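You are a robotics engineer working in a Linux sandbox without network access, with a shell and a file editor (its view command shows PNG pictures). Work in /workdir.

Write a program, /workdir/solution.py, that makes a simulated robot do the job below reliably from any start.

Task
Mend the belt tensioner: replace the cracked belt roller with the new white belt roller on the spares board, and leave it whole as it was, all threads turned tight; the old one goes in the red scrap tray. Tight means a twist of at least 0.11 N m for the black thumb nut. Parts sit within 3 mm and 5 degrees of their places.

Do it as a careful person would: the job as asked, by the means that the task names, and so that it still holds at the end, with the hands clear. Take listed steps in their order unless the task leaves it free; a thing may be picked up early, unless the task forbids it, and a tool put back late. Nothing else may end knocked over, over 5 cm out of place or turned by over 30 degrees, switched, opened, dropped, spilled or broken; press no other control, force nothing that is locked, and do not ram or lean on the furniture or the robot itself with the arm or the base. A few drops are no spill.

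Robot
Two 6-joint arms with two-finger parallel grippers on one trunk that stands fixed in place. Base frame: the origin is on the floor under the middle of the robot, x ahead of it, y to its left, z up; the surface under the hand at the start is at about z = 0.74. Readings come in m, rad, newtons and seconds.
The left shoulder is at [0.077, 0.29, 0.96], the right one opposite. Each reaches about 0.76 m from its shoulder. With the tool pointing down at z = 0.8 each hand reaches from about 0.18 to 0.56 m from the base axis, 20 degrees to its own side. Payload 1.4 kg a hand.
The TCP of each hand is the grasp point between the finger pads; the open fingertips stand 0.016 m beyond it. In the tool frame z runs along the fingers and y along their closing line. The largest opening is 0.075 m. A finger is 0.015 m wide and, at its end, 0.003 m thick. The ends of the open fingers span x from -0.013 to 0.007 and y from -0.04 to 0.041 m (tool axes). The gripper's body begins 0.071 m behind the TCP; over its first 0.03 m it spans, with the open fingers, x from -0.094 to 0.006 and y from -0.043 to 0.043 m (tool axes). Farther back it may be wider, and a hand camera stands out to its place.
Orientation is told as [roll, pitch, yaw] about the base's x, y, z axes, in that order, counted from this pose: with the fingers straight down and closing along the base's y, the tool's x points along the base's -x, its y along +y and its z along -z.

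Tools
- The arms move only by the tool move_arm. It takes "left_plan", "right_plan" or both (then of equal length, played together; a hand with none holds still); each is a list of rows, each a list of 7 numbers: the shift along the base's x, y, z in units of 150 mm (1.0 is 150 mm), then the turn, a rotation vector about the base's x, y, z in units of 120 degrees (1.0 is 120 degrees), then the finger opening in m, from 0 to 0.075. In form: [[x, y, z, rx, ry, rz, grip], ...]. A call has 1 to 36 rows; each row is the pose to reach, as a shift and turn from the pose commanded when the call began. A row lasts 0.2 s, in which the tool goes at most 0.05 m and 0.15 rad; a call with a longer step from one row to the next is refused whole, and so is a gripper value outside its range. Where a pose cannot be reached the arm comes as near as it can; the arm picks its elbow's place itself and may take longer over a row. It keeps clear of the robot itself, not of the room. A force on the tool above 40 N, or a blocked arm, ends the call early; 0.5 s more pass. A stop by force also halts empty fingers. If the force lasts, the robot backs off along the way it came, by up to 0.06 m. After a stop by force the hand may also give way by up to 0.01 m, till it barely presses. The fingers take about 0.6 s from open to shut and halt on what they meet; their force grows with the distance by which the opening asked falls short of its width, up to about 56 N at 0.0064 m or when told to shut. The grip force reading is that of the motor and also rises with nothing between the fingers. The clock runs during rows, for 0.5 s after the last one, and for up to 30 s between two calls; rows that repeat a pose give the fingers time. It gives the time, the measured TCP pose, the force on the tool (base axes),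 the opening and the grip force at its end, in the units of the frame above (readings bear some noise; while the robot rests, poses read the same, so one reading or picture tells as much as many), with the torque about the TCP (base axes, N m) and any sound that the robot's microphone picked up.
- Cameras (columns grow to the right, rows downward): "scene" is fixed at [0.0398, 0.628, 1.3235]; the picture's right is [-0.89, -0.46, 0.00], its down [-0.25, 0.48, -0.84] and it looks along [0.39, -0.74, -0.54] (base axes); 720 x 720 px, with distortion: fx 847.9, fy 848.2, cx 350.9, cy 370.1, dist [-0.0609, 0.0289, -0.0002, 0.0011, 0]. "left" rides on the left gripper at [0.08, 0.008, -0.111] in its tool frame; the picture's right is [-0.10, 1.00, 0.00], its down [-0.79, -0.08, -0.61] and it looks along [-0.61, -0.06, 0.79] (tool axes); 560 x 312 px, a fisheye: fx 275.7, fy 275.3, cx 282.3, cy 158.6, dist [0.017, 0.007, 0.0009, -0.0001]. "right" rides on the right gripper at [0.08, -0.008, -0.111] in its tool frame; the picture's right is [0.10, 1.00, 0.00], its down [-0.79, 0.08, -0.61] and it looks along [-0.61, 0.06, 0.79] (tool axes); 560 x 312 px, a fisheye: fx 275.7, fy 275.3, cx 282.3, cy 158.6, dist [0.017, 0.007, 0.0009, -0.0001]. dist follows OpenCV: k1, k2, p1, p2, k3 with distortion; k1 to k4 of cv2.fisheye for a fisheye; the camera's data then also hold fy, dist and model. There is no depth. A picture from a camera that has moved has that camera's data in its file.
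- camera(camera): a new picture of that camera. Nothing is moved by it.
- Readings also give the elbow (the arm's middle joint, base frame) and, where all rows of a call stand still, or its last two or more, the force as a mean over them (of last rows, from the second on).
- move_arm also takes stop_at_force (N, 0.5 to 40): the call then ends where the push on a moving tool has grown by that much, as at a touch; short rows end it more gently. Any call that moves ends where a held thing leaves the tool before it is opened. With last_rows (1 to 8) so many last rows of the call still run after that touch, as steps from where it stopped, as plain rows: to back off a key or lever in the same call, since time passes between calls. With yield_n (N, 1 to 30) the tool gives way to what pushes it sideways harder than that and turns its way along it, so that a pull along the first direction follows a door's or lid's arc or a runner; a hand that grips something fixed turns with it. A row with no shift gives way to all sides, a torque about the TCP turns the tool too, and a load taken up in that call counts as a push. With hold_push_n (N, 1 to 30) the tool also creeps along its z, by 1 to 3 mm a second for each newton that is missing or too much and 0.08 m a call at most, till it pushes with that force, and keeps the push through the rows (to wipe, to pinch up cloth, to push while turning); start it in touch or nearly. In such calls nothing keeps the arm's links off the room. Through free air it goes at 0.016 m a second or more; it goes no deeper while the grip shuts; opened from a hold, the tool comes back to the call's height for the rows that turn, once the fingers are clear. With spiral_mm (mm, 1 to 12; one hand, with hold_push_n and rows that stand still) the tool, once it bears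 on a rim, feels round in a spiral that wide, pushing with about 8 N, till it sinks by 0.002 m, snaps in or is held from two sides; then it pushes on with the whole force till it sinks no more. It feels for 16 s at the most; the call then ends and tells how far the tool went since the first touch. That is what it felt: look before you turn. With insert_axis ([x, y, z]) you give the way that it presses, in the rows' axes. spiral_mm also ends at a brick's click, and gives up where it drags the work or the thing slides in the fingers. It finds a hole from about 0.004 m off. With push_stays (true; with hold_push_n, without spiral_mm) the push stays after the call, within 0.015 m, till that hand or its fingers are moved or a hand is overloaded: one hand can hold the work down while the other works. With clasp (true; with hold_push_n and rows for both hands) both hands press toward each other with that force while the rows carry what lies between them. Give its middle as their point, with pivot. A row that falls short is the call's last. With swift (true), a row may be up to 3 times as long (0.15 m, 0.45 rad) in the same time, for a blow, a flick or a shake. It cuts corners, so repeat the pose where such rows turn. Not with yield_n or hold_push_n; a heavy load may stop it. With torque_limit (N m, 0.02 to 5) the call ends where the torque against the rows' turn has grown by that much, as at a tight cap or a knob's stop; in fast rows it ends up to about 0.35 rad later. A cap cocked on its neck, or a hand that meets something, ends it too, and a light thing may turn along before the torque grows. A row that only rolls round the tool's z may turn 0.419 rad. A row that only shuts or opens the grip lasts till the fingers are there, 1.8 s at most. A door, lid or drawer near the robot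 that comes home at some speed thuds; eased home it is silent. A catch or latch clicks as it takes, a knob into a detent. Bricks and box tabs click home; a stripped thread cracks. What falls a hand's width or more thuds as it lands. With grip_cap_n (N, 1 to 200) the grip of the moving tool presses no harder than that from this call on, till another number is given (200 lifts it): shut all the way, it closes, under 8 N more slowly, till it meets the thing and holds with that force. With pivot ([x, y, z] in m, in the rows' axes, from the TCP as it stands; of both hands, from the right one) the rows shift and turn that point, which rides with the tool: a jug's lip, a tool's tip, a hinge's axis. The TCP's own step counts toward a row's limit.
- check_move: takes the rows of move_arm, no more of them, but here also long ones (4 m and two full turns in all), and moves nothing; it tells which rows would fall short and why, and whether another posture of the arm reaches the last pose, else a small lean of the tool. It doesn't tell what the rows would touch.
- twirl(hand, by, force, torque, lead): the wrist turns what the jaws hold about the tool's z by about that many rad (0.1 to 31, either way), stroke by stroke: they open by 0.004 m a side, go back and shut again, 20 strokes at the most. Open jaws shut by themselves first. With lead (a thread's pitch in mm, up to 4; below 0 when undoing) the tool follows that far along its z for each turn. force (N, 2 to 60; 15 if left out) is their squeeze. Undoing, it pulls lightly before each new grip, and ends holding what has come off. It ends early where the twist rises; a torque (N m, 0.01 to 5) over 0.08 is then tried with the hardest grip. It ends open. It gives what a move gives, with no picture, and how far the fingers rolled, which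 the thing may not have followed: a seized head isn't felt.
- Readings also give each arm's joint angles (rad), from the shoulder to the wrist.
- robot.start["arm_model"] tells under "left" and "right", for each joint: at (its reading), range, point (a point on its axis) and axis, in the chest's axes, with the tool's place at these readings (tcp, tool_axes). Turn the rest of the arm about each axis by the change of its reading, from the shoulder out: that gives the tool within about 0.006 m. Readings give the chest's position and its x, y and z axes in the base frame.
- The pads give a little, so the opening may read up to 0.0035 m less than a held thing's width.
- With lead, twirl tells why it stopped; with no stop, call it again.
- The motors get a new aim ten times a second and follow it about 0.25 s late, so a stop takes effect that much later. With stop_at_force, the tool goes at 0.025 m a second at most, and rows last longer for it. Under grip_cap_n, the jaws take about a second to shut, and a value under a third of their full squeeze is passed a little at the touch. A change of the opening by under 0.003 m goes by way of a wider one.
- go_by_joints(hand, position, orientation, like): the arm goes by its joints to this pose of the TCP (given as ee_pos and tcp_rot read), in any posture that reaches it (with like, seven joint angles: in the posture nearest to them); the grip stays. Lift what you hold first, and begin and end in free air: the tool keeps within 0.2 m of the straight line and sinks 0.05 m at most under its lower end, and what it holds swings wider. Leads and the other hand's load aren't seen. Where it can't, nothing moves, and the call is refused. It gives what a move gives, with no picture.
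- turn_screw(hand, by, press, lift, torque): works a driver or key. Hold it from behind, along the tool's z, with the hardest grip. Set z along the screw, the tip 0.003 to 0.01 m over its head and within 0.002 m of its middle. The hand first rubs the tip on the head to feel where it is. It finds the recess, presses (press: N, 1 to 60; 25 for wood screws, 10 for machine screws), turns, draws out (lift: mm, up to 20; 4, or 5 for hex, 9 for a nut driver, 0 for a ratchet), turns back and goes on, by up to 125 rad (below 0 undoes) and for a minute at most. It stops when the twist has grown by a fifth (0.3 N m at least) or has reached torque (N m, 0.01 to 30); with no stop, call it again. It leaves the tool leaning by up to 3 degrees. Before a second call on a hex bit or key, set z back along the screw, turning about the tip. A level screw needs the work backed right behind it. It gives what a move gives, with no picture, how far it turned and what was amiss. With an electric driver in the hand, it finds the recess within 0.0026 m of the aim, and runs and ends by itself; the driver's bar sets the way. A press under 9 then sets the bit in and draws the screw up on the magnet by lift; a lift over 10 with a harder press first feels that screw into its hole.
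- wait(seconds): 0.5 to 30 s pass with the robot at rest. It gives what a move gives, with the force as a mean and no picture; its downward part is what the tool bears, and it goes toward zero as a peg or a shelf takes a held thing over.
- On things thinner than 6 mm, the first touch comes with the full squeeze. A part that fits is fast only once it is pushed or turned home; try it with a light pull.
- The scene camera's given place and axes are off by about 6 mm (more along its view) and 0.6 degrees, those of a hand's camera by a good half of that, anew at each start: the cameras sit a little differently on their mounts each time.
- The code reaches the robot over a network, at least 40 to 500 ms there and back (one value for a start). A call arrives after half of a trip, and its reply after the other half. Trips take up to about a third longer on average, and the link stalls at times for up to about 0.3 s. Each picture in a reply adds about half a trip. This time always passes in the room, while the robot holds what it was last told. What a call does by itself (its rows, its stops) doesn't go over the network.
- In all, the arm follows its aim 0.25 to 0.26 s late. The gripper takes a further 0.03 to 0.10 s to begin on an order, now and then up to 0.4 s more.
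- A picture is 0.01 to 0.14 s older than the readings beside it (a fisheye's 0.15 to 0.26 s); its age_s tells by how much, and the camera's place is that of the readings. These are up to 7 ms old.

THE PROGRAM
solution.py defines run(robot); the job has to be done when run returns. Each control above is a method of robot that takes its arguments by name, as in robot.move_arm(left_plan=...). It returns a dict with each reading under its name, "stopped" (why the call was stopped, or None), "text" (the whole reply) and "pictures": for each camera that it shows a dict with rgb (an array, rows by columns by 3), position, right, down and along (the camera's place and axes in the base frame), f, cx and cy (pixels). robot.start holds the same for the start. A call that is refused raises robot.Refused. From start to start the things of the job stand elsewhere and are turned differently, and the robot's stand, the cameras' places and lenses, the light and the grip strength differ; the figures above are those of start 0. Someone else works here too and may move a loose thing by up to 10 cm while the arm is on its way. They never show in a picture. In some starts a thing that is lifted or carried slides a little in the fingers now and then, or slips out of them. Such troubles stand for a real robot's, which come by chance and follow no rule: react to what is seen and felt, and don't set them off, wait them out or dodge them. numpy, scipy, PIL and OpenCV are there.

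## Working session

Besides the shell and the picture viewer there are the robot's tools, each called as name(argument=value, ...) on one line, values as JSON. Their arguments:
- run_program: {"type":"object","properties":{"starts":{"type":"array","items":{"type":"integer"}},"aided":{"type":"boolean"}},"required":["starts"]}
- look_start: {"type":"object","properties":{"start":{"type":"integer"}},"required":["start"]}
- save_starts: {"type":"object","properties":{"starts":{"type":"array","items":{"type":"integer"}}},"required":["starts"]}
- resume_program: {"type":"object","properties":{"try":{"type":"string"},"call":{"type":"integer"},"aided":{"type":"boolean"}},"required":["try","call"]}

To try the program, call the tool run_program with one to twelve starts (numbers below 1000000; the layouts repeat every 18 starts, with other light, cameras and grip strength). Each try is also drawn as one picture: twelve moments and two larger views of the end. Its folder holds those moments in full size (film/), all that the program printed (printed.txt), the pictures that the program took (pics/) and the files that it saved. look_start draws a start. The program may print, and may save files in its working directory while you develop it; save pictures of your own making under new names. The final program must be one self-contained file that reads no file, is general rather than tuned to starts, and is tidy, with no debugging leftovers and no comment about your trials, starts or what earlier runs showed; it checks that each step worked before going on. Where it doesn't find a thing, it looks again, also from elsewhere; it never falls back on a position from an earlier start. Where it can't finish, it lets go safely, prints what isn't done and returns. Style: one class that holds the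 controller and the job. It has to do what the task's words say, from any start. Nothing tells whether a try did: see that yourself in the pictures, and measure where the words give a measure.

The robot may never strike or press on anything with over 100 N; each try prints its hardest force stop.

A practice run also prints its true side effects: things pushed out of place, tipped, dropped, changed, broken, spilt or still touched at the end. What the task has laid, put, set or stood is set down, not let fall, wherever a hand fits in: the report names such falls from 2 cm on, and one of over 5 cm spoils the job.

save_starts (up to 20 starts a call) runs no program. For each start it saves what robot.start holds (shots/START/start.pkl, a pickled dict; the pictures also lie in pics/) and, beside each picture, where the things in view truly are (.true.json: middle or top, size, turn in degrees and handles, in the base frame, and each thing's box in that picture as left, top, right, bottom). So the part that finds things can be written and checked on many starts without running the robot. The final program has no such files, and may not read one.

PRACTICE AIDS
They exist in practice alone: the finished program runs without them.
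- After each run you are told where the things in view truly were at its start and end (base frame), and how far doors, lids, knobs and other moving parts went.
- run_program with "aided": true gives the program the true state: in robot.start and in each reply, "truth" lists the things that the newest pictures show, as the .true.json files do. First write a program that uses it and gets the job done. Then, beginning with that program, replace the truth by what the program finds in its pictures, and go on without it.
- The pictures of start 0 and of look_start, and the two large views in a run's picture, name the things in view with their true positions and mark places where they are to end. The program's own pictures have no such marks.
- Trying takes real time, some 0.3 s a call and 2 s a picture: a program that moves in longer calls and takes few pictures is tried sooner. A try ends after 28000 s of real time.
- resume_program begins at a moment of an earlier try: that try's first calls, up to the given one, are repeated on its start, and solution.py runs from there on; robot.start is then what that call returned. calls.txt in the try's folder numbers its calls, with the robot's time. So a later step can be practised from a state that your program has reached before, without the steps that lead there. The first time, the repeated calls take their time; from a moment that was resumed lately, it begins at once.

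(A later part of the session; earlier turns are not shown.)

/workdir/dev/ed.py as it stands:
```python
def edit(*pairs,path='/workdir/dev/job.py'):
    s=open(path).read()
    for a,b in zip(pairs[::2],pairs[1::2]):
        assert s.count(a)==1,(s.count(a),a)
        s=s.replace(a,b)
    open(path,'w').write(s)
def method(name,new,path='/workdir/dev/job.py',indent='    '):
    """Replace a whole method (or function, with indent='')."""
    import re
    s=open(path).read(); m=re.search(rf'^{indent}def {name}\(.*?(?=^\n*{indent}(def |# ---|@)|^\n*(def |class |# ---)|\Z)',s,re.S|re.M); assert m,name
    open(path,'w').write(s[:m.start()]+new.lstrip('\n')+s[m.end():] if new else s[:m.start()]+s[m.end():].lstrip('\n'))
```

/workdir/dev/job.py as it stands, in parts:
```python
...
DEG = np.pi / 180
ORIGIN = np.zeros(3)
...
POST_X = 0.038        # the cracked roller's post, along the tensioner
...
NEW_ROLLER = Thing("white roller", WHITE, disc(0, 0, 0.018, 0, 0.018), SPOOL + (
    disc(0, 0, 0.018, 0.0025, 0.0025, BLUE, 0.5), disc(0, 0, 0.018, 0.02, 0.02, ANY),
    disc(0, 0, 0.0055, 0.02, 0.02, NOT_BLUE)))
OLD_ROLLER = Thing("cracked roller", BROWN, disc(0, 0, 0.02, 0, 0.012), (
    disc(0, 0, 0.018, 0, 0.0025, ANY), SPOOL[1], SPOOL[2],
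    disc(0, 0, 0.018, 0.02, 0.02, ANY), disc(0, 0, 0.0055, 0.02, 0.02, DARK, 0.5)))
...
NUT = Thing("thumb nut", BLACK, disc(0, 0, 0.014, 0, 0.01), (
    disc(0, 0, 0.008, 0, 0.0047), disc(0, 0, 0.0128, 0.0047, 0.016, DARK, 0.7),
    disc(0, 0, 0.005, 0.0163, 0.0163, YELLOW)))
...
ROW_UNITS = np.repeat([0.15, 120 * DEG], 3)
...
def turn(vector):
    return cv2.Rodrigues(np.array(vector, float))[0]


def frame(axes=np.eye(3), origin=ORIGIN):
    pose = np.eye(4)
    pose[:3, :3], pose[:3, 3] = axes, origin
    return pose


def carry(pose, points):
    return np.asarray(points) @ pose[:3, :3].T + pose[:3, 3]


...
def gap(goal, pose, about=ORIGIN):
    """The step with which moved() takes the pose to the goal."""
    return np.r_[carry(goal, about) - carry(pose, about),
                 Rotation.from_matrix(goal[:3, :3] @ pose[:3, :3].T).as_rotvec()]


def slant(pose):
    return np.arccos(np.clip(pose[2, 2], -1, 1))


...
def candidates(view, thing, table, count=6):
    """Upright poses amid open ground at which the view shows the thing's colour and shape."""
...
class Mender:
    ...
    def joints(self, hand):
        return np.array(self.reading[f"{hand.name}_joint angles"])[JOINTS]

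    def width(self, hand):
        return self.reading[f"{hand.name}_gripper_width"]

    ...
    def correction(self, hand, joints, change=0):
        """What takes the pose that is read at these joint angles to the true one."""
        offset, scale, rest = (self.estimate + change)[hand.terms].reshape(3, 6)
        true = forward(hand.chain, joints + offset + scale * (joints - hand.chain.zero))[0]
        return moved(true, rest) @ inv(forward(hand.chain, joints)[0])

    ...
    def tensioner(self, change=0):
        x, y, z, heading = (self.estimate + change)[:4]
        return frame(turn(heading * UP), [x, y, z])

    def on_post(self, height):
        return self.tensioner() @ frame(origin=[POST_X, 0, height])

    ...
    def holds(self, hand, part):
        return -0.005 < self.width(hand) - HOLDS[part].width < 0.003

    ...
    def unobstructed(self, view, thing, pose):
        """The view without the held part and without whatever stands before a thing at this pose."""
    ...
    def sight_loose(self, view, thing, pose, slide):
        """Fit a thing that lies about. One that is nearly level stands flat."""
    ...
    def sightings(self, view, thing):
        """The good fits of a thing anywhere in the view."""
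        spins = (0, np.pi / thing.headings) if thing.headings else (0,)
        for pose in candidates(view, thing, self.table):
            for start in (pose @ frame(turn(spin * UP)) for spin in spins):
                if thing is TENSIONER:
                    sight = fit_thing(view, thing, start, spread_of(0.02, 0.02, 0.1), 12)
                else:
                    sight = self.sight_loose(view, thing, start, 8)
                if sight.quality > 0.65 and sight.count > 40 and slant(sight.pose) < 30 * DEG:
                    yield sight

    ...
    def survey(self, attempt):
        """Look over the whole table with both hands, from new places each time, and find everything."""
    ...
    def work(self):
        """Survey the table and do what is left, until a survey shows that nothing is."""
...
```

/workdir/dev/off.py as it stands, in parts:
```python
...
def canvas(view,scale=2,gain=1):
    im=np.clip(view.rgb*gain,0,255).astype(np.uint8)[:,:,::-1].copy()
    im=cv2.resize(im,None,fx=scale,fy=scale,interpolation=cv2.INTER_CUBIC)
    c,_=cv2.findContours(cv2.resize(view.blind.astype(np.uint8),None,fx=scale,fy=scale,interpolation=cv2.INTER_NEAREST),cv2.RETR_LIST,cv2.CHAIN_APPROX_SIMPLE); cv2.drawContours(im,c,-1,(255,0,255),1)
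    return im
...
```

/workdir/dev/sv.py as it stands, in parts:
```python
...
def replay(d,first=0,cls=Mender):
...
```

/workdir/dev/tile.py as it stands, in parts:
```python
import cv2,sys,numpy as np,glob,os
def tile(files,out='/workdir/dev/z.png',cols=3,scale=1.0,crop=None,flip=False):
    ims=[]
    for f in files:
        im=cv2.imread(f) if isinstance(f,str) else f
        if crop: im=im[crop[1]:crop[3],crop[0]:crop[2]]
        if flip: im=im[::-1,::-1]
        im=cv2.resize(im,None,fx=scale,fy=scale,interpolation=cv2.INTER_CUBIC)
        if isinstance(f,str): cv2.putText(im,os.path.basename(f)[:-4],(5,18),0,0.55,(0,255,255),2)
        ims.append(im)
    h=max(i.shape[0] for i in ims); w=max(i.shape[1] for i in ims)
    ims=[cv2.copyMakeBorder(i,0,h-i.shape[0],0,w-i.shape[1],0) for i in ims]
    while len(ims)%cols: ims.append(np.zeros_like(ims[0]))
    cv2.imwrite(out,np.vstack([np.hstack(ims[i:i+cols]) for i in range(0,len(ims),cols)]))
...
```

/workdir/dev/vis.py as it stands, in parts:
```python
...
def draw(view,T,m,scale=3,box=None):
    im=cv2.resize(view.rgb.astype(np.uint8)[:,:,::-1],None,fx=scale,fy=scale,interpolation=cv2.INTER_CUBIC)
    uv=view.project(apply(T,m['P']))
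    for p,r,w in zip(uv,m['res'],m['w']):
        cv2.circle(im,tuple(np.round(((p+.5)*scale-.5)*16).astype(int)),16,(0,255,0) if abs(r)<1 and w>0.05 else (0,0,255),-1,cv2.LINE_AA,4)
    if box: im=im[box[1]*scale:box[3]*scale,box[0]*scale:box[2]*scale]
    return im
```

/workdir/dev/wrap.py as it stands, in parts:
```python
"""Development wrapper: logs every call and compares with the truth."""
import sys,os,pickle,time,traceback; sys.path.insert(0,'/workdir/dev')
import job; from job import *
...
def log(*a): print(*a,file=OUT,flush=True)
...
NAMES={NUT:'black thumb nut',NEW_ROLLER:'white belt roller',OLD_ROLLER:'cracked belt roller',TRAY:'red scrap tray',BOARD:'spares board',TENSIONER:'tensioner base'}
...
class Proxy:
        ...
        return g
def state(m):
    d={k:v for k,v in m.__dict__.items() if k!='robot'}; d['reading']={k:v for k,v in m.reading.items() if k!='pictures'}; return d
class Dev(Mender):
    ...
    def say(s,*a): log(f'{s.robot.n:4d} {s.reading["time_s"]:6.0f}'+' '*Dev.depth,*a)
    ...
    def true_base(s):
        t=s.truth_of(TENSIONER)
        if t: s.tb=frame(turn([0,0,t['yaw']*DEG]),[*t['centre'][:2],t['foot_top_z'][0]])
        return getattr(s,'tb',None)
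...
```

```bash
cd /workdir/dev; cat > drop.py <<'E'
"""Development only: a robot whose fingers lose what they carry, to practise the recovery."""
from wrap import *
class Clumsy(Dev):
    drops=0; most=3; rate=1/90; parts=(NUT,NEW_ROLLER,OLD_ROLLER)
    def play(s,hand,poses,opening=None,**o):
        if not hasattr(s,'rng'): s.rng=np.random.default_rng(int(abs(s.robot.start['left_ee_pos'][0]*1e4+s.robot.start['right_ee_pos'][1]*1e8)))
        k=int(s.rng.geometric(s.rate))
        if hand.held in s.parts and hand.held not in s.stack and not o and s.drops<s.most and k<len(poses)<=36 and hand.opening==0 and s.holds(hand,hand.held):
            s.drops+=1; w=s.width(hand)+.007; poses=poses+poses[-1:]*max(0,min(36,k+9)-len(poses))
            rows=[[*(gap(p,hand.command)/ROW_UNITS).tolist(),w if k<=i<k+4 else 0.] for i,p in enumerate(poses)]
            at=s.correction(hand,s.joints(hand))@poses[k]@hand.grip
            s.reading=s.robot.move_arm(**{hand.name+'_plan':rows}); hand.command=poses[-1]
            s.say('DROP',hand.held.name,'at rel post',carry(inv(s.on_post(0))@at,ORIGIN)*1e3,'w',s.width(hand),[x for x in s.reading['text'].split('\n') if 'sound' in x]); s.dropped=hand.held
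            return False
        return Dev.play(s,hand,poses,opening,**o)
    def shoot(s,hand):
        v=Dev.shoot(s,hand); d=getattr(s,'dropped',None)
        if d:
            tb=s.true_base(); T=[t for t in s.robot.truth if t['name']==NAMES[d] and 'centre' in t and norm(carry(inv(tb),t['centre'])[:2]-[-POST_X,0])>.008]
            if T: s.say('LANDED',d.name,'rel post',(carry(inv(tb),T[0]['centre'])-[POST_X,0,0])*1e3,'tilt',T[0]['tilt'],T[0]['centre']); s.dropped=None
        return v
def go_clumsy(robot,**k):
    for a,b in k.items(): setattr(Clumsy,a,b)
    try: m=Clumsy(Proxy(robot)); m.work(); m.say('END real',round(time.time()-T0),'cpu',round(time.process_time()))
    except Exception: log(traceback.format_exc()); print(traceback.format_exc()[-300:])
E
python3 - <<'E'
import sys; sys.path.insert(0,'/workdir/dev')
from ed import *
edit('''def state(m):
    d={k:v for k,v in m.__dict__.items() if k!='robot'}''','''def state(m):
    d={k:v for k,v in m.__dict__.items() if k not in('robot','dropped','rng')}''',path='/workdir/dev/wrap.py')
edit('slant(sight.pose) < 30 * DEG','slant(sight.pose) < 38 * DEG')
E
cat > ../solution.py <<'E'
import sys; sys.path.insert(0,'/workdir/dev')
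from drop import *
job.ATTEMPTS=6
def run(robot): go_clumsy(robot)
E
```

```text
(no output)
```

run_program(starts=[2000,2001,2002,2003,2004,2005,2006,2007,2008,2009,2010,2011], aided=true)

```text
start 2000: the program ran to its end; ended at 1109 s after 406 calls; force stops 0; side effects: tensioner worn was dropped, not set down; picture: runs/022_start2000/film.png
truly, at the start (base frame, m): tensioner base middle [0.484, 0.002, 0.776], turned -91.0 degrees; white belt roller middle [0.484, 0.04, 0.793], turned -91.0 degrees; white belt roller middle [0.351, -0.197, 0.759], turned -97.0 degrees; black thumb nut middle [0.484, 0.04, 0.812], turned -91.0 degrees; black thumb nut middle [0.483, -0.036, 0.812], turned -91.0 degrees; cracked belt roller middle [0.483, -0.036, 0.793], turned -91.0 degrees; red scrap tray top [0.356, 0.189, 0.744], turned 65.0 degrees; red scrap tray middle [0.356, 0.189, 0.755], turned -115.0 degrees; spares board middle [0.404, -0.166, 0.747], turned -88.0 degrees; belt tensioner leaflet middle [0.681, -0.061, 0.873], turned -96.0 degrees
truly, at the end (base frame, m): tensioner base middle [0.484, 0.001, 0.776], turned -91.0 degrees; white belt roller middle [0.485, 0.039, 0.793], turned -91.0 degrees; white belt roller middle [0.484, -0.036, 0.793], turned -88.0 degrees; black thumb nut middle [0.484, 0.039, 0.812], turned -91.0 degrees; black thumb nut middle [0.484, -0.037, 0.812], turned -3.0 degrees; cracked belt roller middle [0.35, 0.192, 0.754], turned -115.0 degrees; red scrap tray top [0.356, 0.189, 0.744], turned 65.0 degrees; red scrap tray middle [0.356, 0.189, 0.755], turned -115.0 degrees; spares board middle [0.404, -0.166, 0.747], turned -88.0 degrees; orange t-shirt middle [0.603, 0.542, 0.788],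 its own corners (two of the hem, then the upper outer ends) [[0.697, 0.551, 0.748], [0.593, 0.523, 0.746], [0.684, 0.671, 0.756], [0.672, 0.483, 0.745]], the middle of its top edge [0.493, 0.575, 0.748], 12% lying open
Setback: the cracked roller slipped out of the fingers.
Setback: the thumb nut is not where it was.
Setback: the thumb nut slipped out of the fingers.

start 2001: the program ran to its end; ended at 984 s after 346 calls; force stops 0; side effects: none; picture: runs/022_start2001/film.png
truly, at the start (base frame, m): tensioner base middle [0.347, 0.003, 0.776], turned -63.0 degrees; white belt roller middle [0.33, 0.037, 0.793], turned -63.0 degrees; white belt roller middle [0.474, -0.005, 0.75], turned -125.0 degrees; black thumb nut middle [0.33, 0.037, 0.812], turned -63.0 degrees; black thumb nut middle [0.365, -0.03, 0.812], turned -63.0 degrees; cracked belt roller middle [0.365, -0.03, 0.793], turned -63.0 degrees; red scrap tray top [0.403, 0.227, 0.744], turned 88.0 degrees; spares board middle [0.32, -0.19, 0.747], turned -113.0 degrees; red scrap tray middle [0.403, 0.227, 0.755], turned -92.0 degrees; belt tensioner leaflet middle [0.623, 0.028, 0.873], turned -90.0 degrees
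truly, at the end (base frame, m): tensioner base middle [0.348, 0.003, 0.776], turned -63.0 degrees; white belt roller middle [0.331, 0.036, 0.793], turned -63.0 degrees; white belt roller middle [0.365, -0.031, 0.793], turned -94.0 degrees; black thumb nut middle [0.33, 0.037, 0.812], turned -63.0 degrees; black thumb nut middle [0.365, -0.031, 0.812], turned -53.0 degrees; cracked belt roller middle [0.403, 0.227, 0.754], turned -9.0 degrees; red scrap tray top [0.403, 0.227, 0.744], turned 88.0 degrees; spares board middle [0.32, -0.19, 0.747], turned -113.0 degrees; red scrap tray middle [0.403, 0.227, 0.755], turned -92.0 degrees; orange t-shirt middle [0.553, 0.543, 0.788], its own corners (two of the hem, then the upper outer ends) [[0.647, 0.551, 0.748], [0.542, 0.523, 0.746], [0.633, 0.672, 0.756], [0.622, 0.483, 0.745]], the middle of its top edge [0.442, 0.575, 0.748], 12% lying open
Setback: the white roller slipped out of the fingers.

start 2002: the program ran to its end; ended at 1122 s after 426 calls; force stops 0; side effects: tensioner worn was dropped, not set down; picture: runs/022_start2002/film.png
truly, at the start (base frame, m): tensioner base middle [0.519, 0.056, 0.776], turned -104.0 degrees; white belt roller middle [0.529, 0.093, 0.793], turned -104.0 degrees; white belt roller middle [0.44, -0.206, 0.75], turned 158.0 degrees; black thumb nut middle [0.529, 0.093, 0.812], turned -104.0 degrees; black thumb nut middle [0.51, 0.02, 0.812], turned -104.0 degrees; cracked belt roller middle [0.51, 0.02, 0.793], turned -104.0 degrees; red scrap tray top [0.453, 0.263, 0.744], turned 66.0 degrees; red scrap tray middle [0.453, 0.263, 0.755], turned -114.0 degrees; spares board middle [0.458, -0.111, 0.747], turned -88.0 degrees; belt tensioner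 leaflet middle [0.728, 0.087, 0.873], turned -85.0 degrees
truly, at the end (base frame, m): tensioner base middle [0.52, 0.055, 0.776], turned -103.0 degrees; white belt roller middle [0.529, 0.092, 0.793], turned -103.0 degrees; white belt roller middle [0.511, 0.018, 0.793], turned 4.0 degrees; black thumb nut middle [0.529, 0.092, 0.812], turned -103.0 degrees; black thumb nut middle [0.511, 0.018, 0.812], turned -26.0 degrees; cracked belt roller middle [0.45, 0.263, 0.754], turned -23.0 degrees; red scrap tray top [0.453, 0.263, 0.744], turned 66.0 degrees; red scrap tray middle [0.453, 0.263, 0.755], turned -114.0 degrees; spares board middle [0.458, -0.111, 0.747], turned -88.0 degrees
Setback: the cracked roller slipped out of the fingers.
Setback: the white roller slipped out of the fingers.
Setback: the thumb nut slipped out of the fingers.

start 2003: the program ran to its end; ended at 1042 s after 417 calls; force stops 0; side effects: none; picture: runs/022_start2003/film.png
truly, at the start (base frame, m): tensioner base middle [0.46, 0.049, 0.776], turned -44.0 degrees; white belt roller middle [0.433, 0.075, 0.793], turned -44.0 degrees; white belt roller middle [0.485, -0.174, 0.759], turned 91.0 degrees; black thumb nut middle [0.433, 0.075, 0.812], turned -44.0 degrees; black thumb nut middle [0.488, 0.022, 0.812], turned -44.0 degrees; cracked belt roller middle [0.488, 0.022, 0.793], turned -44.0 degrees; red scrap tray top [0.471, 0.259, 0.744], turned 108.0 degrees; spares board middle [0.482, -0.135, 0.747], turned -126.0 degrees; red scrap tray middle [0.471, 0.259, 0.755], turned -72.0 degrees
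truly, at the end (base frame, m): tensioner base middle [0.461, 0.048, 0.776], turned -44.0 degrees; white belt roller middle [0.433, 0.075, 0.793], turned -44.0 degrees; white belt roller middle [0.488, 0.022, 0.793], turned 129.0 degrees; black thumb nut middle [0.434, 0.075, 0.812], turned -44.0 degrees; black thumb nut middle [0.488, 0.022, 0.812], turned 45.0 degrees; cracked belt roller middle [0.469, 0.259, 0.754], turned -52.0 degrees; red scrap tray top [0.471, 0.259, 0.744], turned 108.0 degrees; red scrap tray middle [0.471, 0.259, 0.755], turned -72.0 degrees; spares board middle [0.482, -0.135, 0.747], turned -126.0 degrees
Setback: the cracked roller slipped out of the fingers.
Setback: the cracked roller slipped out of the fingers.

start 2004: the program ran to its end; ended at 767 s after 330 calls; force stops 0; side effects: none; picture: runs/022_start2004/film.png
truly, at the start (base frame, m): tensioner base middle [0.354, -0.097, 0.776], turned -63.0 degrees; white belt roller middle [0.337, -0.063, 0.793], turned -63.0 degrees; white belt roller middle [0.428, -0.302, 0.756], turned 134.0 degrees; black thumb nut middle [0.337, -0.063, 0.812], turned -63.0 degrees; black thumb nut middle [0.371, -0.131, 0.812], turned -63.0 degrees; cracked belt roller middle [0.371, -0.131, 0.793], turned -63.0 degrees; red scrap tray top [0.394, 0.118, 0.744], turned 89.0 degrees; spares board middle [0.365, -0.293, 0.747], turned -89.0 degrees; orange t-shirt middle [0.553, 0.442, 0.788], its own corners (two of the hem, then the upper outer ends) [[0.647, 0.451, 0.748], [0.543, 0.423, 0.746], [0.634, 0.571, 0.756], [0.622, 0.383, 0.745]], the middle of its top edge [0.443, 0.475, 0.748], 12% lying open; belt tensioner leaflet middle [0.648, -0.174,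 0.873], turned -77.0 degrees; red scrap tray middle [0.394, 0.118, 0.755], turned -91.0 degrees; white laundry basket middle [0.655, 0.465, 0.782], turned -90.0 degrees
truly, at the end (base frame, m): tensioner base middle [0.354, -0.097, 0.776], turned -63.0 degrees; white belt roller middle [0.337, -0.063, 0.793], turned -63.0 degrees; white belt roller middle [0.371, -0.131, 0.793], turned -155.0 degrees; black thumb nut middle [0.337, -0.063, 0.812], turned -63.0 degrees; black thumb nut middle [0.371, -0.131, 0.812], turned -38.0 degrees; cracked belt roller middle [0.396, 0.118, 0.754], turned 3.0 degrees; red scrap tray top [0.394, 0.118, 0.744], turned 89.0 degrees; spares board middle [0.364, -0.293, 0.747], turned -90.0 degrees; orange t-shirt middle [0.553, 0.442, 0.788], its own corners (two of the hem, then the upper outer ends) [[0.647, 0.451, 0.748], [0.543, 0.423, 0.746], [0.634, 0.571, 0.756], [0.622, 0.383, 0.745]], the middle of its top edge [0.443, 0.475, 0.748], 12% lying open; red scrap tray middle [0.394, 0.118, 0.755], turned -91.0 degrees

start 2005: the program ran to its end; ended at 1057 s after 404 calls; force stops 0; side effects: none; picture: runs/022_start2005/film.png
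truly, at the start (base frame, m): tensioner base middle [0.387, -0.039, 0.776], turned -86.0 degrees; white belt roller middle [0.384, -0.001, 0.793], turned -86.0 degrees; white belt roller middle [0.323, -0.279, 0.759], turned -33.0 degrees; black thumb nut middle [0.384, -0.001, 0.812], turned -86.0 degrees; black thumb nut middle [0.389, -0.077, 0.812], turned -86.0 degrees; cracked belt roller middle [0.389, -0.077, 0.793], turned -86.0 degrees; red scrap tray top [0.403, 0.144, 0.744], turned 66.0 degrees; spares board middle [0.342, -0.25, 0.747], turned -85.0 degrees; red scrap tray middle [0.403, 0.144, 0.755], turned -114.0 degrees; belt tensioner leaflet middle [0.637, -0.025, 0.873], turned -103.0 degrees
truly, at the end (base frame, m): tensioner base middle [0.389, -0.04, 0.776], turned -84.0 degrees; white belt roller middle [0.385, -0.003, 0.793], turned -84.0 degrees; white belt roller middle [0.393, -0.078, 0.793], turned -44.0 degrees; black thumb nut middle [0.385, -0.003, 0.812], turned -84.0 degrees; black thumb nut middle [0.393, -0.078, 0.812], turned -106.0 degrees; cracked belt roller middle [0.404, 0.145, 0.754], turned -39.0 degrees; red scrap tray top [0.403, 0.144, 0.744], turned 66.0 degrees; spares board middle [0.342, -0.25, 0.747], turned -85.0 degrees; red scrap tray middle [0.403, 0.144, 0.755], turned -114.0 degrees; orange t-shirt middle [0.553, 0.492, 0.788], its own corners (two of the hem, then the upper outer ends) [[0.647, 0.501, 0.748], [0.543, 0.473, 0.746], [0.634, 0.621, 0.756], [0.622, 0.433, 0.745]], the middle of its top edge [0.443, 0.525, 0.748], 12% lying open
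Setback: the thumb nut slipped out of the fingers.
Setback: the thumb nut was not found.
Setback: the thumb nut is not where it was.

start 2006: the program ran to its end; ended at 805 s after 303 calls; force stops 0; side effects: none; picture: runs/022_start2006/film.png
truly, at the start (base frame, m): tensioner base middle [0.27, 0.06, 0.776], turned -82.0 degrees; white belt roller middle [0.265, 0.097, 0.793], turned -82.0 degrees; white belt roller middle [0.343, -0.147, 0.759], turned 167.0 degrees; black thumb nut middle [0.265, 0.097, 0.812], turned -82.0 degrees; black thumb nut middle [0.275, 0.022, 0.812], turned -82.0 degrees; cracked belt roller middle [0.275, 0.022, 0.793], turned -82.0 degrees; red scrap tray top [0.402, 0.257, 0.744], turned 119.0 degrees; red scrap tray middle [0.402, 0.257, 0.755], turned -61.0 degrees; spares board middle [0.394, -0.154, 0.747], turned -108.0 degrees; belt tensioner leaflet middle [0.614, 0.06, 0.873], turned -94.0 degrees
truly, at the end (base frame, m): tensioner base middle [0.27, 0.06, 0.776], turned -82.0 degrees; white belt roller middle [0.265, 0.097, 0.793], turned -82.0 degrees; white belt roller middle [0.381, 0.006, 0.758], turned -61.0 degrees; black thumb nut middle [0.265, 0.097, 0.812], turned -82.0 degrees; black thumb nut middle [0.433, 0.064, 0.748], turned -141.0 degrees; cracked belt roller middle [0.403, 0.258, 0.754], turned 4.0 degrees; red scrap tray top [0.402, 0.257, 0.744], turned 119.0 degrees; red scrap tray middle [0.402, 0.257, 0.755], turned -61.0 degrees; spares board middle [0.394, -0.154, 0.747], turned -108.0 degrees; orange t-shirt middle [0.553, 0.593, 0.788], its own corners (two of the hem, then the upper outer ends) [[0.647, 0.601, 0.748], [0.542, 0.573, 0.746], [0.633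, 0.722, 0.756], [0.622, 0.533, 0.745]], the middle of its top edge [0.442, 0.625, 0.748], 12% lying open
Setback: the white roller slipped out of the fingers.
Setback: the white roller slipped out of the fingers.
Setback: the white roller was not found.
Setback: the white roller was not found.
Setback: the white roller is not where it was.
Setback: the white roller was not found.
Not done: fit the white roller.
Not done: put the thumb nut back.
Not done: turn the thumb nut tight.

start 2007: the program ran to its end; ended at 927 s after 396 calls; force stops 0; side effects: none; picture: runs/022_start2007/film.png
truly, at the start (base frame, m): tensioner base middle [0.479, -0.006, 0.776], turned -81.0 degrees; white belt roller middle [0.473, 0.032, 0.793], turned -81.0 degrees; white belt roller middle [0.348, -0.251, 0.75], turned 39.0 degrees; black thumb nut middle [0.473, 0.032, 0.812], turned -81.0 degrees; black thumb nut middle [0.485, -0.043, 0.812], turned -81.0 degrees; cracked belt roller middle [0.485, -0.043, 0.793], turned -81.0 degrees; red scrap tray top [0.422, 0.212, 0.744], turned 122.0 degrees; red scrap tray middle [0.422, 0.212, 0.755], turned -58.0 degrees; spares board middle [0.465, -0.165, 0.747], turned -90.0 degrees; belt tensioner leaflet middle [0.709, 0.072, 0.873], turned -94.0 degrees
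truly, at the end (base frame, m): tensioner base middle [0.479, -0.006, 0.776], turned -80.0 degrees; white belt roller middle [0.473, 0.031, 0.793], turned -80.0 degrees; white belt roller middle [0.486, -0.044, 0.793], turned 54.0 degrees; black thumb nut middle [0.473, 0.031, 0.812], turned -80.0 degrees; black thumb nut middle [0.486, -0.044, 0.812], turned -61.0 degrees; cracked belt roller middle [0.423, 0.22, 0.754], turned -143.0 degrees; red scrap tray top [0.422, 0.218, 0.744], turned 120.0 degrees; red scrap tray middle [0.422, 0.218, 0.755], turned -60.0 degrees; spares board middle [0.465, -0.165, 0.747], turned -90.0 degrees
Setback: the cracked roller slipped out of the fingers.
Setback: the white roller is not where it was.

start 2008: the program ran to its end; ended at 1062 s after 397 calls; force stops 0; side effects: none; picture: runs/022_start2008/film.png
truly, at the start (base frame, m): tensioner base middle [0.47, -0.041, 0.776], turned -98.0 degrees; white belt roller middle [0.475, -0.003, 0.793], turned -98.0 degrees; white belt roller middle [0.413, -0.168, 0.759], turned 57.0 degrees; black thumb nut middle [0.475, -0.003, 0.812], turned -98.0 degrees; black thumb nut middle [0.465, -0.079, 0.812], turned -98.0 degrees; cracked belt roller middle [0.465, -0.079, 0.793], turned -98.0 degrees; red scrap tray top [0.423, 0.16, 0.744], turned 107.0 degrees; red scrap tray middle [0.423, 0.16, 0.755], turned -73.0 degrees; spares board middle [0.453, -0.216, 0.747], turned -93.0 degrees; belt tensioner leaflet middle [0.725, -0.072, 0.873], turned -103.0 degrees
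truly, at the end (base frame, m): tensioner base middle [0.471, -0.041, 0.776], turned -97.0 degrees; white belt roller middle [0.476, -0.004, 0.793], turned -97.0 degrees; white belt roller middle [0.466, -0.079, 0.793], turned 29.0 degrees; black thumb nut middle [0.476, -0.004, 0.812], turned -97.0 degrees; black thumb nut middle [0.466, -0.079, 0.812], turned -66.0 degrees; cracked belt roller middle [0.425, 0.161, 0.754], turned -16.0 degrees; red scrap tray top [0.423, 0.16, 0.744], turned 107.0 degrees; spares board middle [0.453, -0.216, 0.747], turned -93.0 degrees; red scrap tray middle [0.423, 0.16, 0.755], turned -73.0 degrees
Setback: the white roller slipped out of the fingers.
Setback: the white roller slipped out of the fingers.

start 2009: the program ran to its end; ended at 1085 s after 400 calls; force stops 0; side effects: tensioner worn was dropped, not set down; picture: runs/022_start2009/film.png
truly, at the start (base frame, m): tensioner base middle [0.337, 0.055, 0.776], turned -105.0 degrees; white belt roller middle [0.347, 0.092, 0.793], turned -105.0 degrees; white belt roller middle [0.455, 0.102, 0.75], turned 58.0 degrees; black thumb nut middle [0.347, 0.092, 0.812], turned -105.0 degrees; black thumb nut middle [0.328, 0.018, 0.812], turned -105.0 degrees; cracked belt roller middle [0.328, 0.018, 0.793], turned -105.0 degrees; red scrap tray top [0.385, 0.244, 0.744], turned 115.0 degrees; red scrap tray middle [0.385, 0.244, 0.755], turned -65.0 degrees; spares board middle [0.415, -0.164, 0.747], turned -88.0 degrees
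truly, at the end (base frame, m): tensioner base middle [0.336, 0.056, 0.776], turned -106.0 degrees; white belt roller middle [0.347, 0.093, 0.793], turned -106.0 degrees; white belt roller middle [0.325, 0.02, 0.793], turned 17.0 degrees; black thumb nut middle [0.347, 0.093, 0.812], turned -106.0 degrees; black thumb nut middle [0.325, 0.02, 0.812], turned -82.0 degrees; cracked belt roller middle [0.38, 0.24, 0.754], turned -28.0 degrees; red scrap tray top [0.385, 0.244, 0.744], turned 115.0 degrees; red scrap tray middle [0.385, 0.244, 0.755], turned -65.0 degrees; spares board middle [0.415, -0.164, 0.747], turned -88.0 degrees
Setback: the thumb nut slipped out of the fingers.
Setback: the cracked roller slipped out of the fingers.
Setback: the cracked roller slipped out of the fingers.

start 2010: the program ran to its end; ended at 949 s after 335 calls; force stops 0; side effects: none; picture: runs/022_start2010/film.png
truly, at the start (base frame, m): tensioner base middle [0.287, 0.099, 0.776], turned -74.0 degrees; white belt roller middle [0.276, 0.136, 0.793], turned -74.0 degrees; white belt roller middle [0.474, 0.106, 0.75], turned 82.0 degrees; black thumb nut middle [0.276, 0.136, 0.812], turned -74.0 degrees; black thumb nut middle [0.297, 0.062, 0.812], turned -74.0 degrees; cracked belt roller middle [0.297, 0.062, 0.793], turned -74.0 degrees; red scrap tray top [0.356, 0.322, 0.744], turned 110.0 degrees; red scrap tray middle [0.356, 0.322, 0.755], turned -70.0 degrees; spares board middle [0.382, -0.105, 0.747], turned -108.0 degrees; belt tensioner leaflet middle [0.651, 0.115, 0.873], turned -89.0 degrees
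truly, at the end (base frame, m): tensioner base middle [0.287, 0.099, 0.776], turned -74.0 degrees; white belt roller middle [0.276, 0.135, 0.793], turned -74.0 degrees; white belt roller middle [0.297, 0.062, 0.793], turned 62.0 degrees; black thumb nut middle [0.276, 0.135, 0.812], turned -74.0 degrees; black thumb nut middle [0.179, 0.061, 0.748], turned 134.0 degrees; cracked belt roller middle [0.36, 0.323, 0.754], turned 17.0 degrees; red scrap tray top [0.356, 0.322, 0.744], turned 110.0 degrees; red scrap tray middle [0.356, 0.322, 0.755], turned -70.0 degrees; spares board middle [0.382, -0.105, 0.747], turned -108.0 degrees; orange t-shirt middle [0.553, 0.642, 0.788], its own corners (two of the hem, then the upper outer ends) [[0.647, 0.651, 0.748], [0.543, 0.623, 0.746], [0.634, 0.771, 0.756], [0.622, 0.583, 0.745]], the middle of its top edge [0.443, 0.675, 0.748], 12% lying open
Setback: the thumb nut slipped out of the fingers.
Setback: the thumb nut is not where it was.
Setback: the thumb nut is not where it was.
Setback: the thumb nut is not where it was.
Setback: the right arm was stopped.
Setback: the thumb nut was not found.
Not done: put the thumb nut back.
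Not done: turn the thumb nut tight.

start 2011: the program ran to its end; ended at 950 s after 369 calls; force stops 0; side effects: tensioner worn was dropped, not set down; picture: runs/022_start2011/film.png
truly, at the start (base frame, m): tensioner base middle [0.328, -0.009, 0.776], turned -82.0 degrees; white belt roller middle [0.322, 0.028, 0.793], turned -82.0 degrees; white belt roller middle [0.46, -0.055, 0.75], turned 59.0 degrees; black thumb nut middle [0.322, 0.028, 0.812], turned -82.0 degrees; black thumb nut middle [0.333, -0.047, 0.812], turned -82.0 degrees; cracked belt roller middle [0.333, -0.047, 0.793], turned -82.0 degrees; red scrap tray top [0.448, 0.171, 0.744], turned -83.0 degrees; spares board middle [0.366, -0.199, 0.747], turned -100.0 degrees; red scrap tray middle [0.448, 0.171, 0.755], turned 97.0 degrees; belt tensioner leaflet middle [0.704, 0.015, 0.873], turned -77.0 degrees
truly, at the end (base frame, m): tensioner base middle [0.326, -0.01, 0.776], turned -83.0 degrees; white belt roller middle [0.322, 0.027, 0.793], turned -83.0 degrees; white belt roller middle [0.331, -0.048, 0.793], turned 108.0 degrees; black thumb nut middle [0.322, 0.027, 0.812], turned -83.0 degrees; black thumb nut middle [0.331, -0.048, 0.812], turned -90.0 degrees; cracked belt roller middle [0.436, 0.174, 0.754], turned -9.0 degrees; red scrap tray top [0.448, 0.171, 0.744], turned -83.0 degrees; spares board middle [0.366, -0.199, 0.747], turned -100.0 degrees; red scrap tray middle [0.448, 0.171, 0.755], turned 97.0 degrees; orange t-shirt middle [0.603, 0.543, 0.788], its own corners (two of the hem, then the upper outer ends) [[0.697, 0.551, 0.748], [0.592, 0.524, 0.746], [0.683, 0.672, 0.756], [0.672, 0.483, 0.745]], the middle of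 its top edge [0.492, 0.575, 0.748], 12% lying open
Setback: the thumb nut slipped out of the fingers.
Setback: the cracked roller slipped out of the fingers.
```

```bash
cd /workdir; cat solution.py; for d in runs/022_start*; do echo "== ${d##*_}"; grep -E "DROP|LANDED|!!!" $d/log.txt | sed -E 's/ +/ /g' | cut -c1-170; done
```

```text
import sys; sys.path.insert(0,'/workdir/dev')
from drop import *
job.ATTEMPTS=6
def run(robot): go_clumsy(robot)
== start2000
 144 395 DROP cracked roller at rel post [-220.4 -128.6 103.1] w 0.0 []
 144 395 !!! Setback the cracked roller slipped out of the fingers
 147 400 LANDED cracked roller rel post [-225.6 -136.3 14. ] tilt 0 [0.35, 0.192, 0.754]
 200 531 !!! Setback the thumb nut is not where it was
 234 628 DROP thumb nut at rel post [-30. -81.6 19.8] w 0.0 []
 234 628 !!! Setback the thumb nut slipped out of the fingers
 238 638 LANDED thumb nut rel post [-31.6 -79.9 8. ] tilt 0 [0.403, -0.003, 0.748]
== start2001
 174 486 DROP white roller at rel post [-2.1 0. 73.8] w 0.0 []
 174 486 !!! Setback the white roller slipped out of the fingers
 178 495 LANDED white roller rel post [ 0.5 -0.1 53. ] tilt 0 [0.366, -0.031, 0.793]
== start2002
 156 404 DROP cracked roller at rel post [-225.2 -108.1 80.2] w 0.0003 []
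 156 404 !!! Setback the cracked roller slipped out of the fingers
 159 409 LANDED cracked roller rel post [-221.9 -118. 14. ] tilt 0 [0.45, 0.263, 0.754]
 194 509 DROP white roller at rel post [170.5 -9.7 104.6] w 0.0001 []
 194 509 !!! Setback the white roller slipped out of the fingers
 198 520 LANDED white roller rel post [249.2 13.9 10. ] tilt 180 [0.464, -0.226, 0.75]
 266 685 DROP thumb nut at rel post [-1.7 -1.3 81. ] w 0.0001 []
 266 685 !!! Setback the thumb nut slipped out of the fingers
 269 691 LANDED thumb nut rel post [ 0.1 0.2 78. ] tilt 0 [0.511, 0.019, 0.818]
== start2003
 155 389 DROP cracked roller at rel post [-0.6 0.3 58.3] w 0.0001 []
 155 389 !!! Setback the cracked roller slipped out of the fingers
 158 394 LANDED cracked roller rel post [ 0.2 0.7 53. ] tilt 0 [0.488, 0.023, 0.793]
 194 490 DROP cracked roller at rel post [-169.6 164.4 26.1] w 0.0 []
 194 490 !!! Setback the cracked roller slipped out of the fingers
 197 495 LANDED cracked roller rel post [-177.4 157.3 14. ] tilt 0 [0.469, 0.259, 0.754]
== start2004
== start2005
 126 345 DROP thumb nut at rel post [ 18.3 -121.9 79.6] w 0.0002 []
 126 345 !!! Setback the thumb nut slipped out of the fingers
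 130 354 LANDED thumb nut rel post [-14.9 -66.8 8. ] tilt 0 [0.325, -0.07, 0.748]
 230 598 !!! Setback the thumb nut is not where it was
== start2006
 164 402 DROP white roller at rel post [176.2 43.8 25.9] w 0.0 []
 164 402 !!! Setback the white roller slipped out of the fingers
 168 411 LANDED white roller rel post [177.1 43.5 19. ] tilt 0 [0.343, -0.147, 0.759]
 201 498 DROP white roller at rel post [ 53.9 16.7 102.9] w 0.0 []
 201 498 !!! Setback the white roller slipped out of the fingers
 205 508 LANDED white roller rel post [ 30.9 102.4 18. ] tilt 90 [0.381, 0.006, 0.758]
 279 732 !!! Setback the white roller is not where it was
== start2007
 146 351 DROP cracked roller at rel post [-142.8 -39.1 97.1] w 0.0 []
 146 351 !!! Setback the cracked roller slipped out of the fingers
 149 355 LANDED cracked roller rel post [-121.7 -74.8 10. ] tilt 180 [0.392, 0.065, 0.75]
 197 462 !!! Setback the white roller is not where it was
== start2008
 162 436 DROP white roller at rel post [ 96.2 -38.9 27.9] w 0.0001 []
 162 436 !!! Setback the white roller slipped out of the fingers
 166 444 LANDED white roller rel post [100.5 -30. 19. ] tilt 0 [0.421, -0.174, 0.759]
 197 536 DROP white roller at rel post [102.8 -32.2 27.6] w 0.0 []
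 197 536 !!! Setback the white roller slipped out of the fingers
 201 546 LANDED white roller rel post [100.4 -29. 19. ] tilt 0 [0.422, -0.174, 0.759]
== start2009
 127 363 DROP thumb nut at rel post [122.1 -10.9 35.8] w 0.0 []
 127 363 !!! Setback the thumb nut slipped out of the fingers
 130 369 LANDED thumb nut rel post [110.8 -22.2 8. ] tilt 0 [0.277, -0.083, 0.748]
 162 455 DROP cracked roller at rel post [ 2.4 -1.3 55.7] w 0.0 []
 162 455 !!! Setback the cracked roller slipped out of the fingers
 165 461 LANDED cracked roller rel post [ 0.1 0.9 53. ] tilt 0 [0.328, 0.018, 0.793]
 199 559 DROP cracked roller at rel post [-231.9 8.6 105.4] w 0.0 []
 199 559 !!! Setback the cracked roller slipped out of the fingers
 202 564 LANDED cracked roller rel post [-227.8 -6.3 14. ] tilt 0 [0.38, 0.24, 0.754]
== start2010
 198 512 DROP thumb nut at rel post [ 1.6 1.8 92.3] w 0.0 []
 198 512 !!! Setback the thumb nut slipped out of the fingers
 201 516 LANDED thumb nut rel post [ -31.2 -114.3 8. ] tilt 180 [0.179, 0.061, 0.748]
 226 599 !!! Setback the thumb nut is not where it was
 254 690 !!! Setback the thumb nut is not where it was
 282 778 !!! Setback the thumb nut is not where it was
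 309 867 !!! Setback the right arm was stopped
== start2011
 126 345 DROP thumb nut at rel post [122.7 146.8 101.5] w 0.001 []
 126 345 !!! Setback the thumb nut slipped out of the fingers
 130 354 LANDED thumb nut rel post [115.1 148.1 8. ] tilt 0 [0.496, -0.14, 0.748]
 166 448 DROP cracked roller at rel post [-196.4 152. 69.7] w 0.0006 []
 166 448 !!! Setback the cracked roller slipped out of the fingers
 169 452 LANDED cracked roller rel post [-204.2 132.4 14. ] tilt 0 [0.436, 0.174, 0.754]
```

```bash
cd /workdir; cp dev/job.py solution.py; grep -E ">>>|STATE" runs/022_start2005/log.txt | cut -c1-300 | sed -n 5,12p; cd dev; cat > /tmp/t.py <<'E'
import sys; sys.path.insert(0,'/workdir/dev')
from sv import *
m,truth=replay('/workdir/runs/022_start2005',126)
orig=m.best_sighting; ims=[]
def bs(views,thing,tol):
    if thing is NUT:
        t=truth['tensioner base']; tb=frame(turn([0,0,t['yaw']*DEG]),[*t['centre'][:2],.74]); P=m.tensioner()@inv(tb)@frame(origin=[.325,-.07,.74])
        for v in views:
            c=candidates(v,NUT,m.table); s=m.sight_loose(v,NUT,P,8)
            print(v.hand.name,[np.round((x[:2,3]-P[:2,3])*1e3).tolist() for x in c][:4],round(s.quality,2),s.count)
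            im=canvas(m.unobstructed(v,NUT,P),1); draw(im,v,NUT,s.pose,scale=1); ims.append(im)
    return orig(views,thing,tol)
m.best_sighting=bs; m.survey(1); tile(ims,'/workdir/dev/z.png',3,1)
E
python3 /tmp/t.py
```

```text
 127    346 >>> survey 1
 151    403  STATE {'cracked roller': 43.0} {} <[380.1 -33.6 738. ] 0> -83
 151    403 STATE {'cracked roller': 43.0} {'scrap tray': '<[390.  152.3 737.5] 0>', 'spares board': '<[ 339.3 -244.8  738. ] 0>', 'white roller': '<[ 324.7 -277.6  739.4] 0>'} <[380.1 -33.6 738. ] 0> -83
 151    403 >>> survey 2
 175    474  STATE {'cracked roller': 43.0} {} <[381.4 -32.5 738.2] 0> -83
 175    474 STATE {'cracked roller': 43.0} {'scrap tray': '<[392.3 154.  737.4] 0>', 'spares board': '<[ 339.  -245.1  740.2] 0>', 'white roller': '<[ 326.7 -278.3  739.5] 0>', 'thumb nut': '<[318.1 -65.1 739.8] 0>'} <[381.4 -32.5 738.2] 0> -83
 175    474 >>> scrap_old_roller
 197    536 >>> fit_new_rollerTraceback (most recent call last):
  File "/tmp/t.py", line 3, in <module>
    m,truth=replay('/workdir/runs/022_start2005',126)
            ~~~~~~^^^^^^^^^^^^^^^^^^^^^^^^^^^^^^^^^^^
  File "/workdir/dev/sv.py", line 6, in replay
    m=revive(pickle.load(open(f'{d}/ck_{first:04d}_survey.pkl','rb'))[1],None,cls)
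                         ~~~~^^^^^^^^^^^^^^^^^^^^^^^^^^^^^^^^^^^^^^^
FileNotFoundError: [Errno 2] No such file or directory: '/workdir/runs/022_start2005/ck_0126_survey.pkl'
```

View /workdir/dev/z.png

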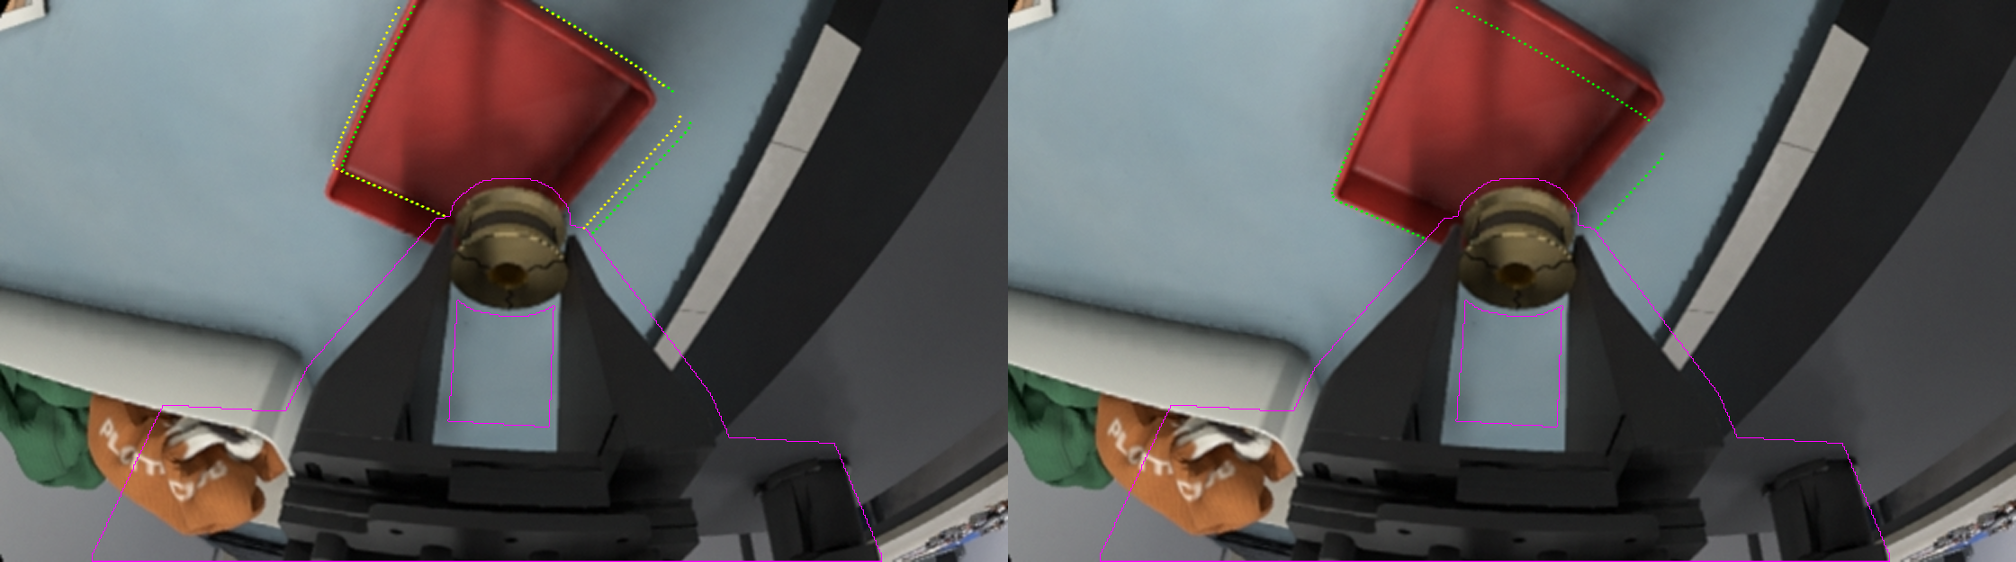

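```bash
cd /workdir/dev; sed -i "s/,126)/,127)/" /tmp/t.py; python3 /tmp/t.py
```

```text
left [[224.0, -132.0], [6.0, -2.0], [-174.0, -20.0], [-172.0, -214.0]] 1.0 27
left [[4.0, -2.0], [-172.0, -40.0], [-172.0, -388.0], [44.0, 148.0]] 1.0 28
left [[224.0, -144.0], [226.0, -88.0], [340.0, -284.0], [-176.0, 156.0]] 0.95 28
left [[-196.0, -40.0], [2.0, -2.0], [58.0, 110.0], [-164.0, -100.0]] 1.0 35
left [[2.0, -4.0], [-180.0, 178.0], [214.0, -138.0], [82.0, 112.0]] 1.0 39
right [[4.0, -2.0], [224.0, -108.0], [-184.0, 364.0], [54.0, -34.0]] 0.91 48
right [[238.0, -4.0], [-196.0, 492.0], [-178.0, 180.0], [-196.0, 352.0]] 0.89 48
right [[4.0, 0.0], [-172.0, -26.0], [216.0, -104.0], [62.0, -44.0]] 1.0 28
right [[220.0, -104.0], [4.0, -2.0], [236.0, 0.0], [228.0, -44.0]] 1.0 35
right [[216.0, -110.0], [234.0, 2.0], [226.0, -42.0], [230.0, -18.0]] 1.0 37
```

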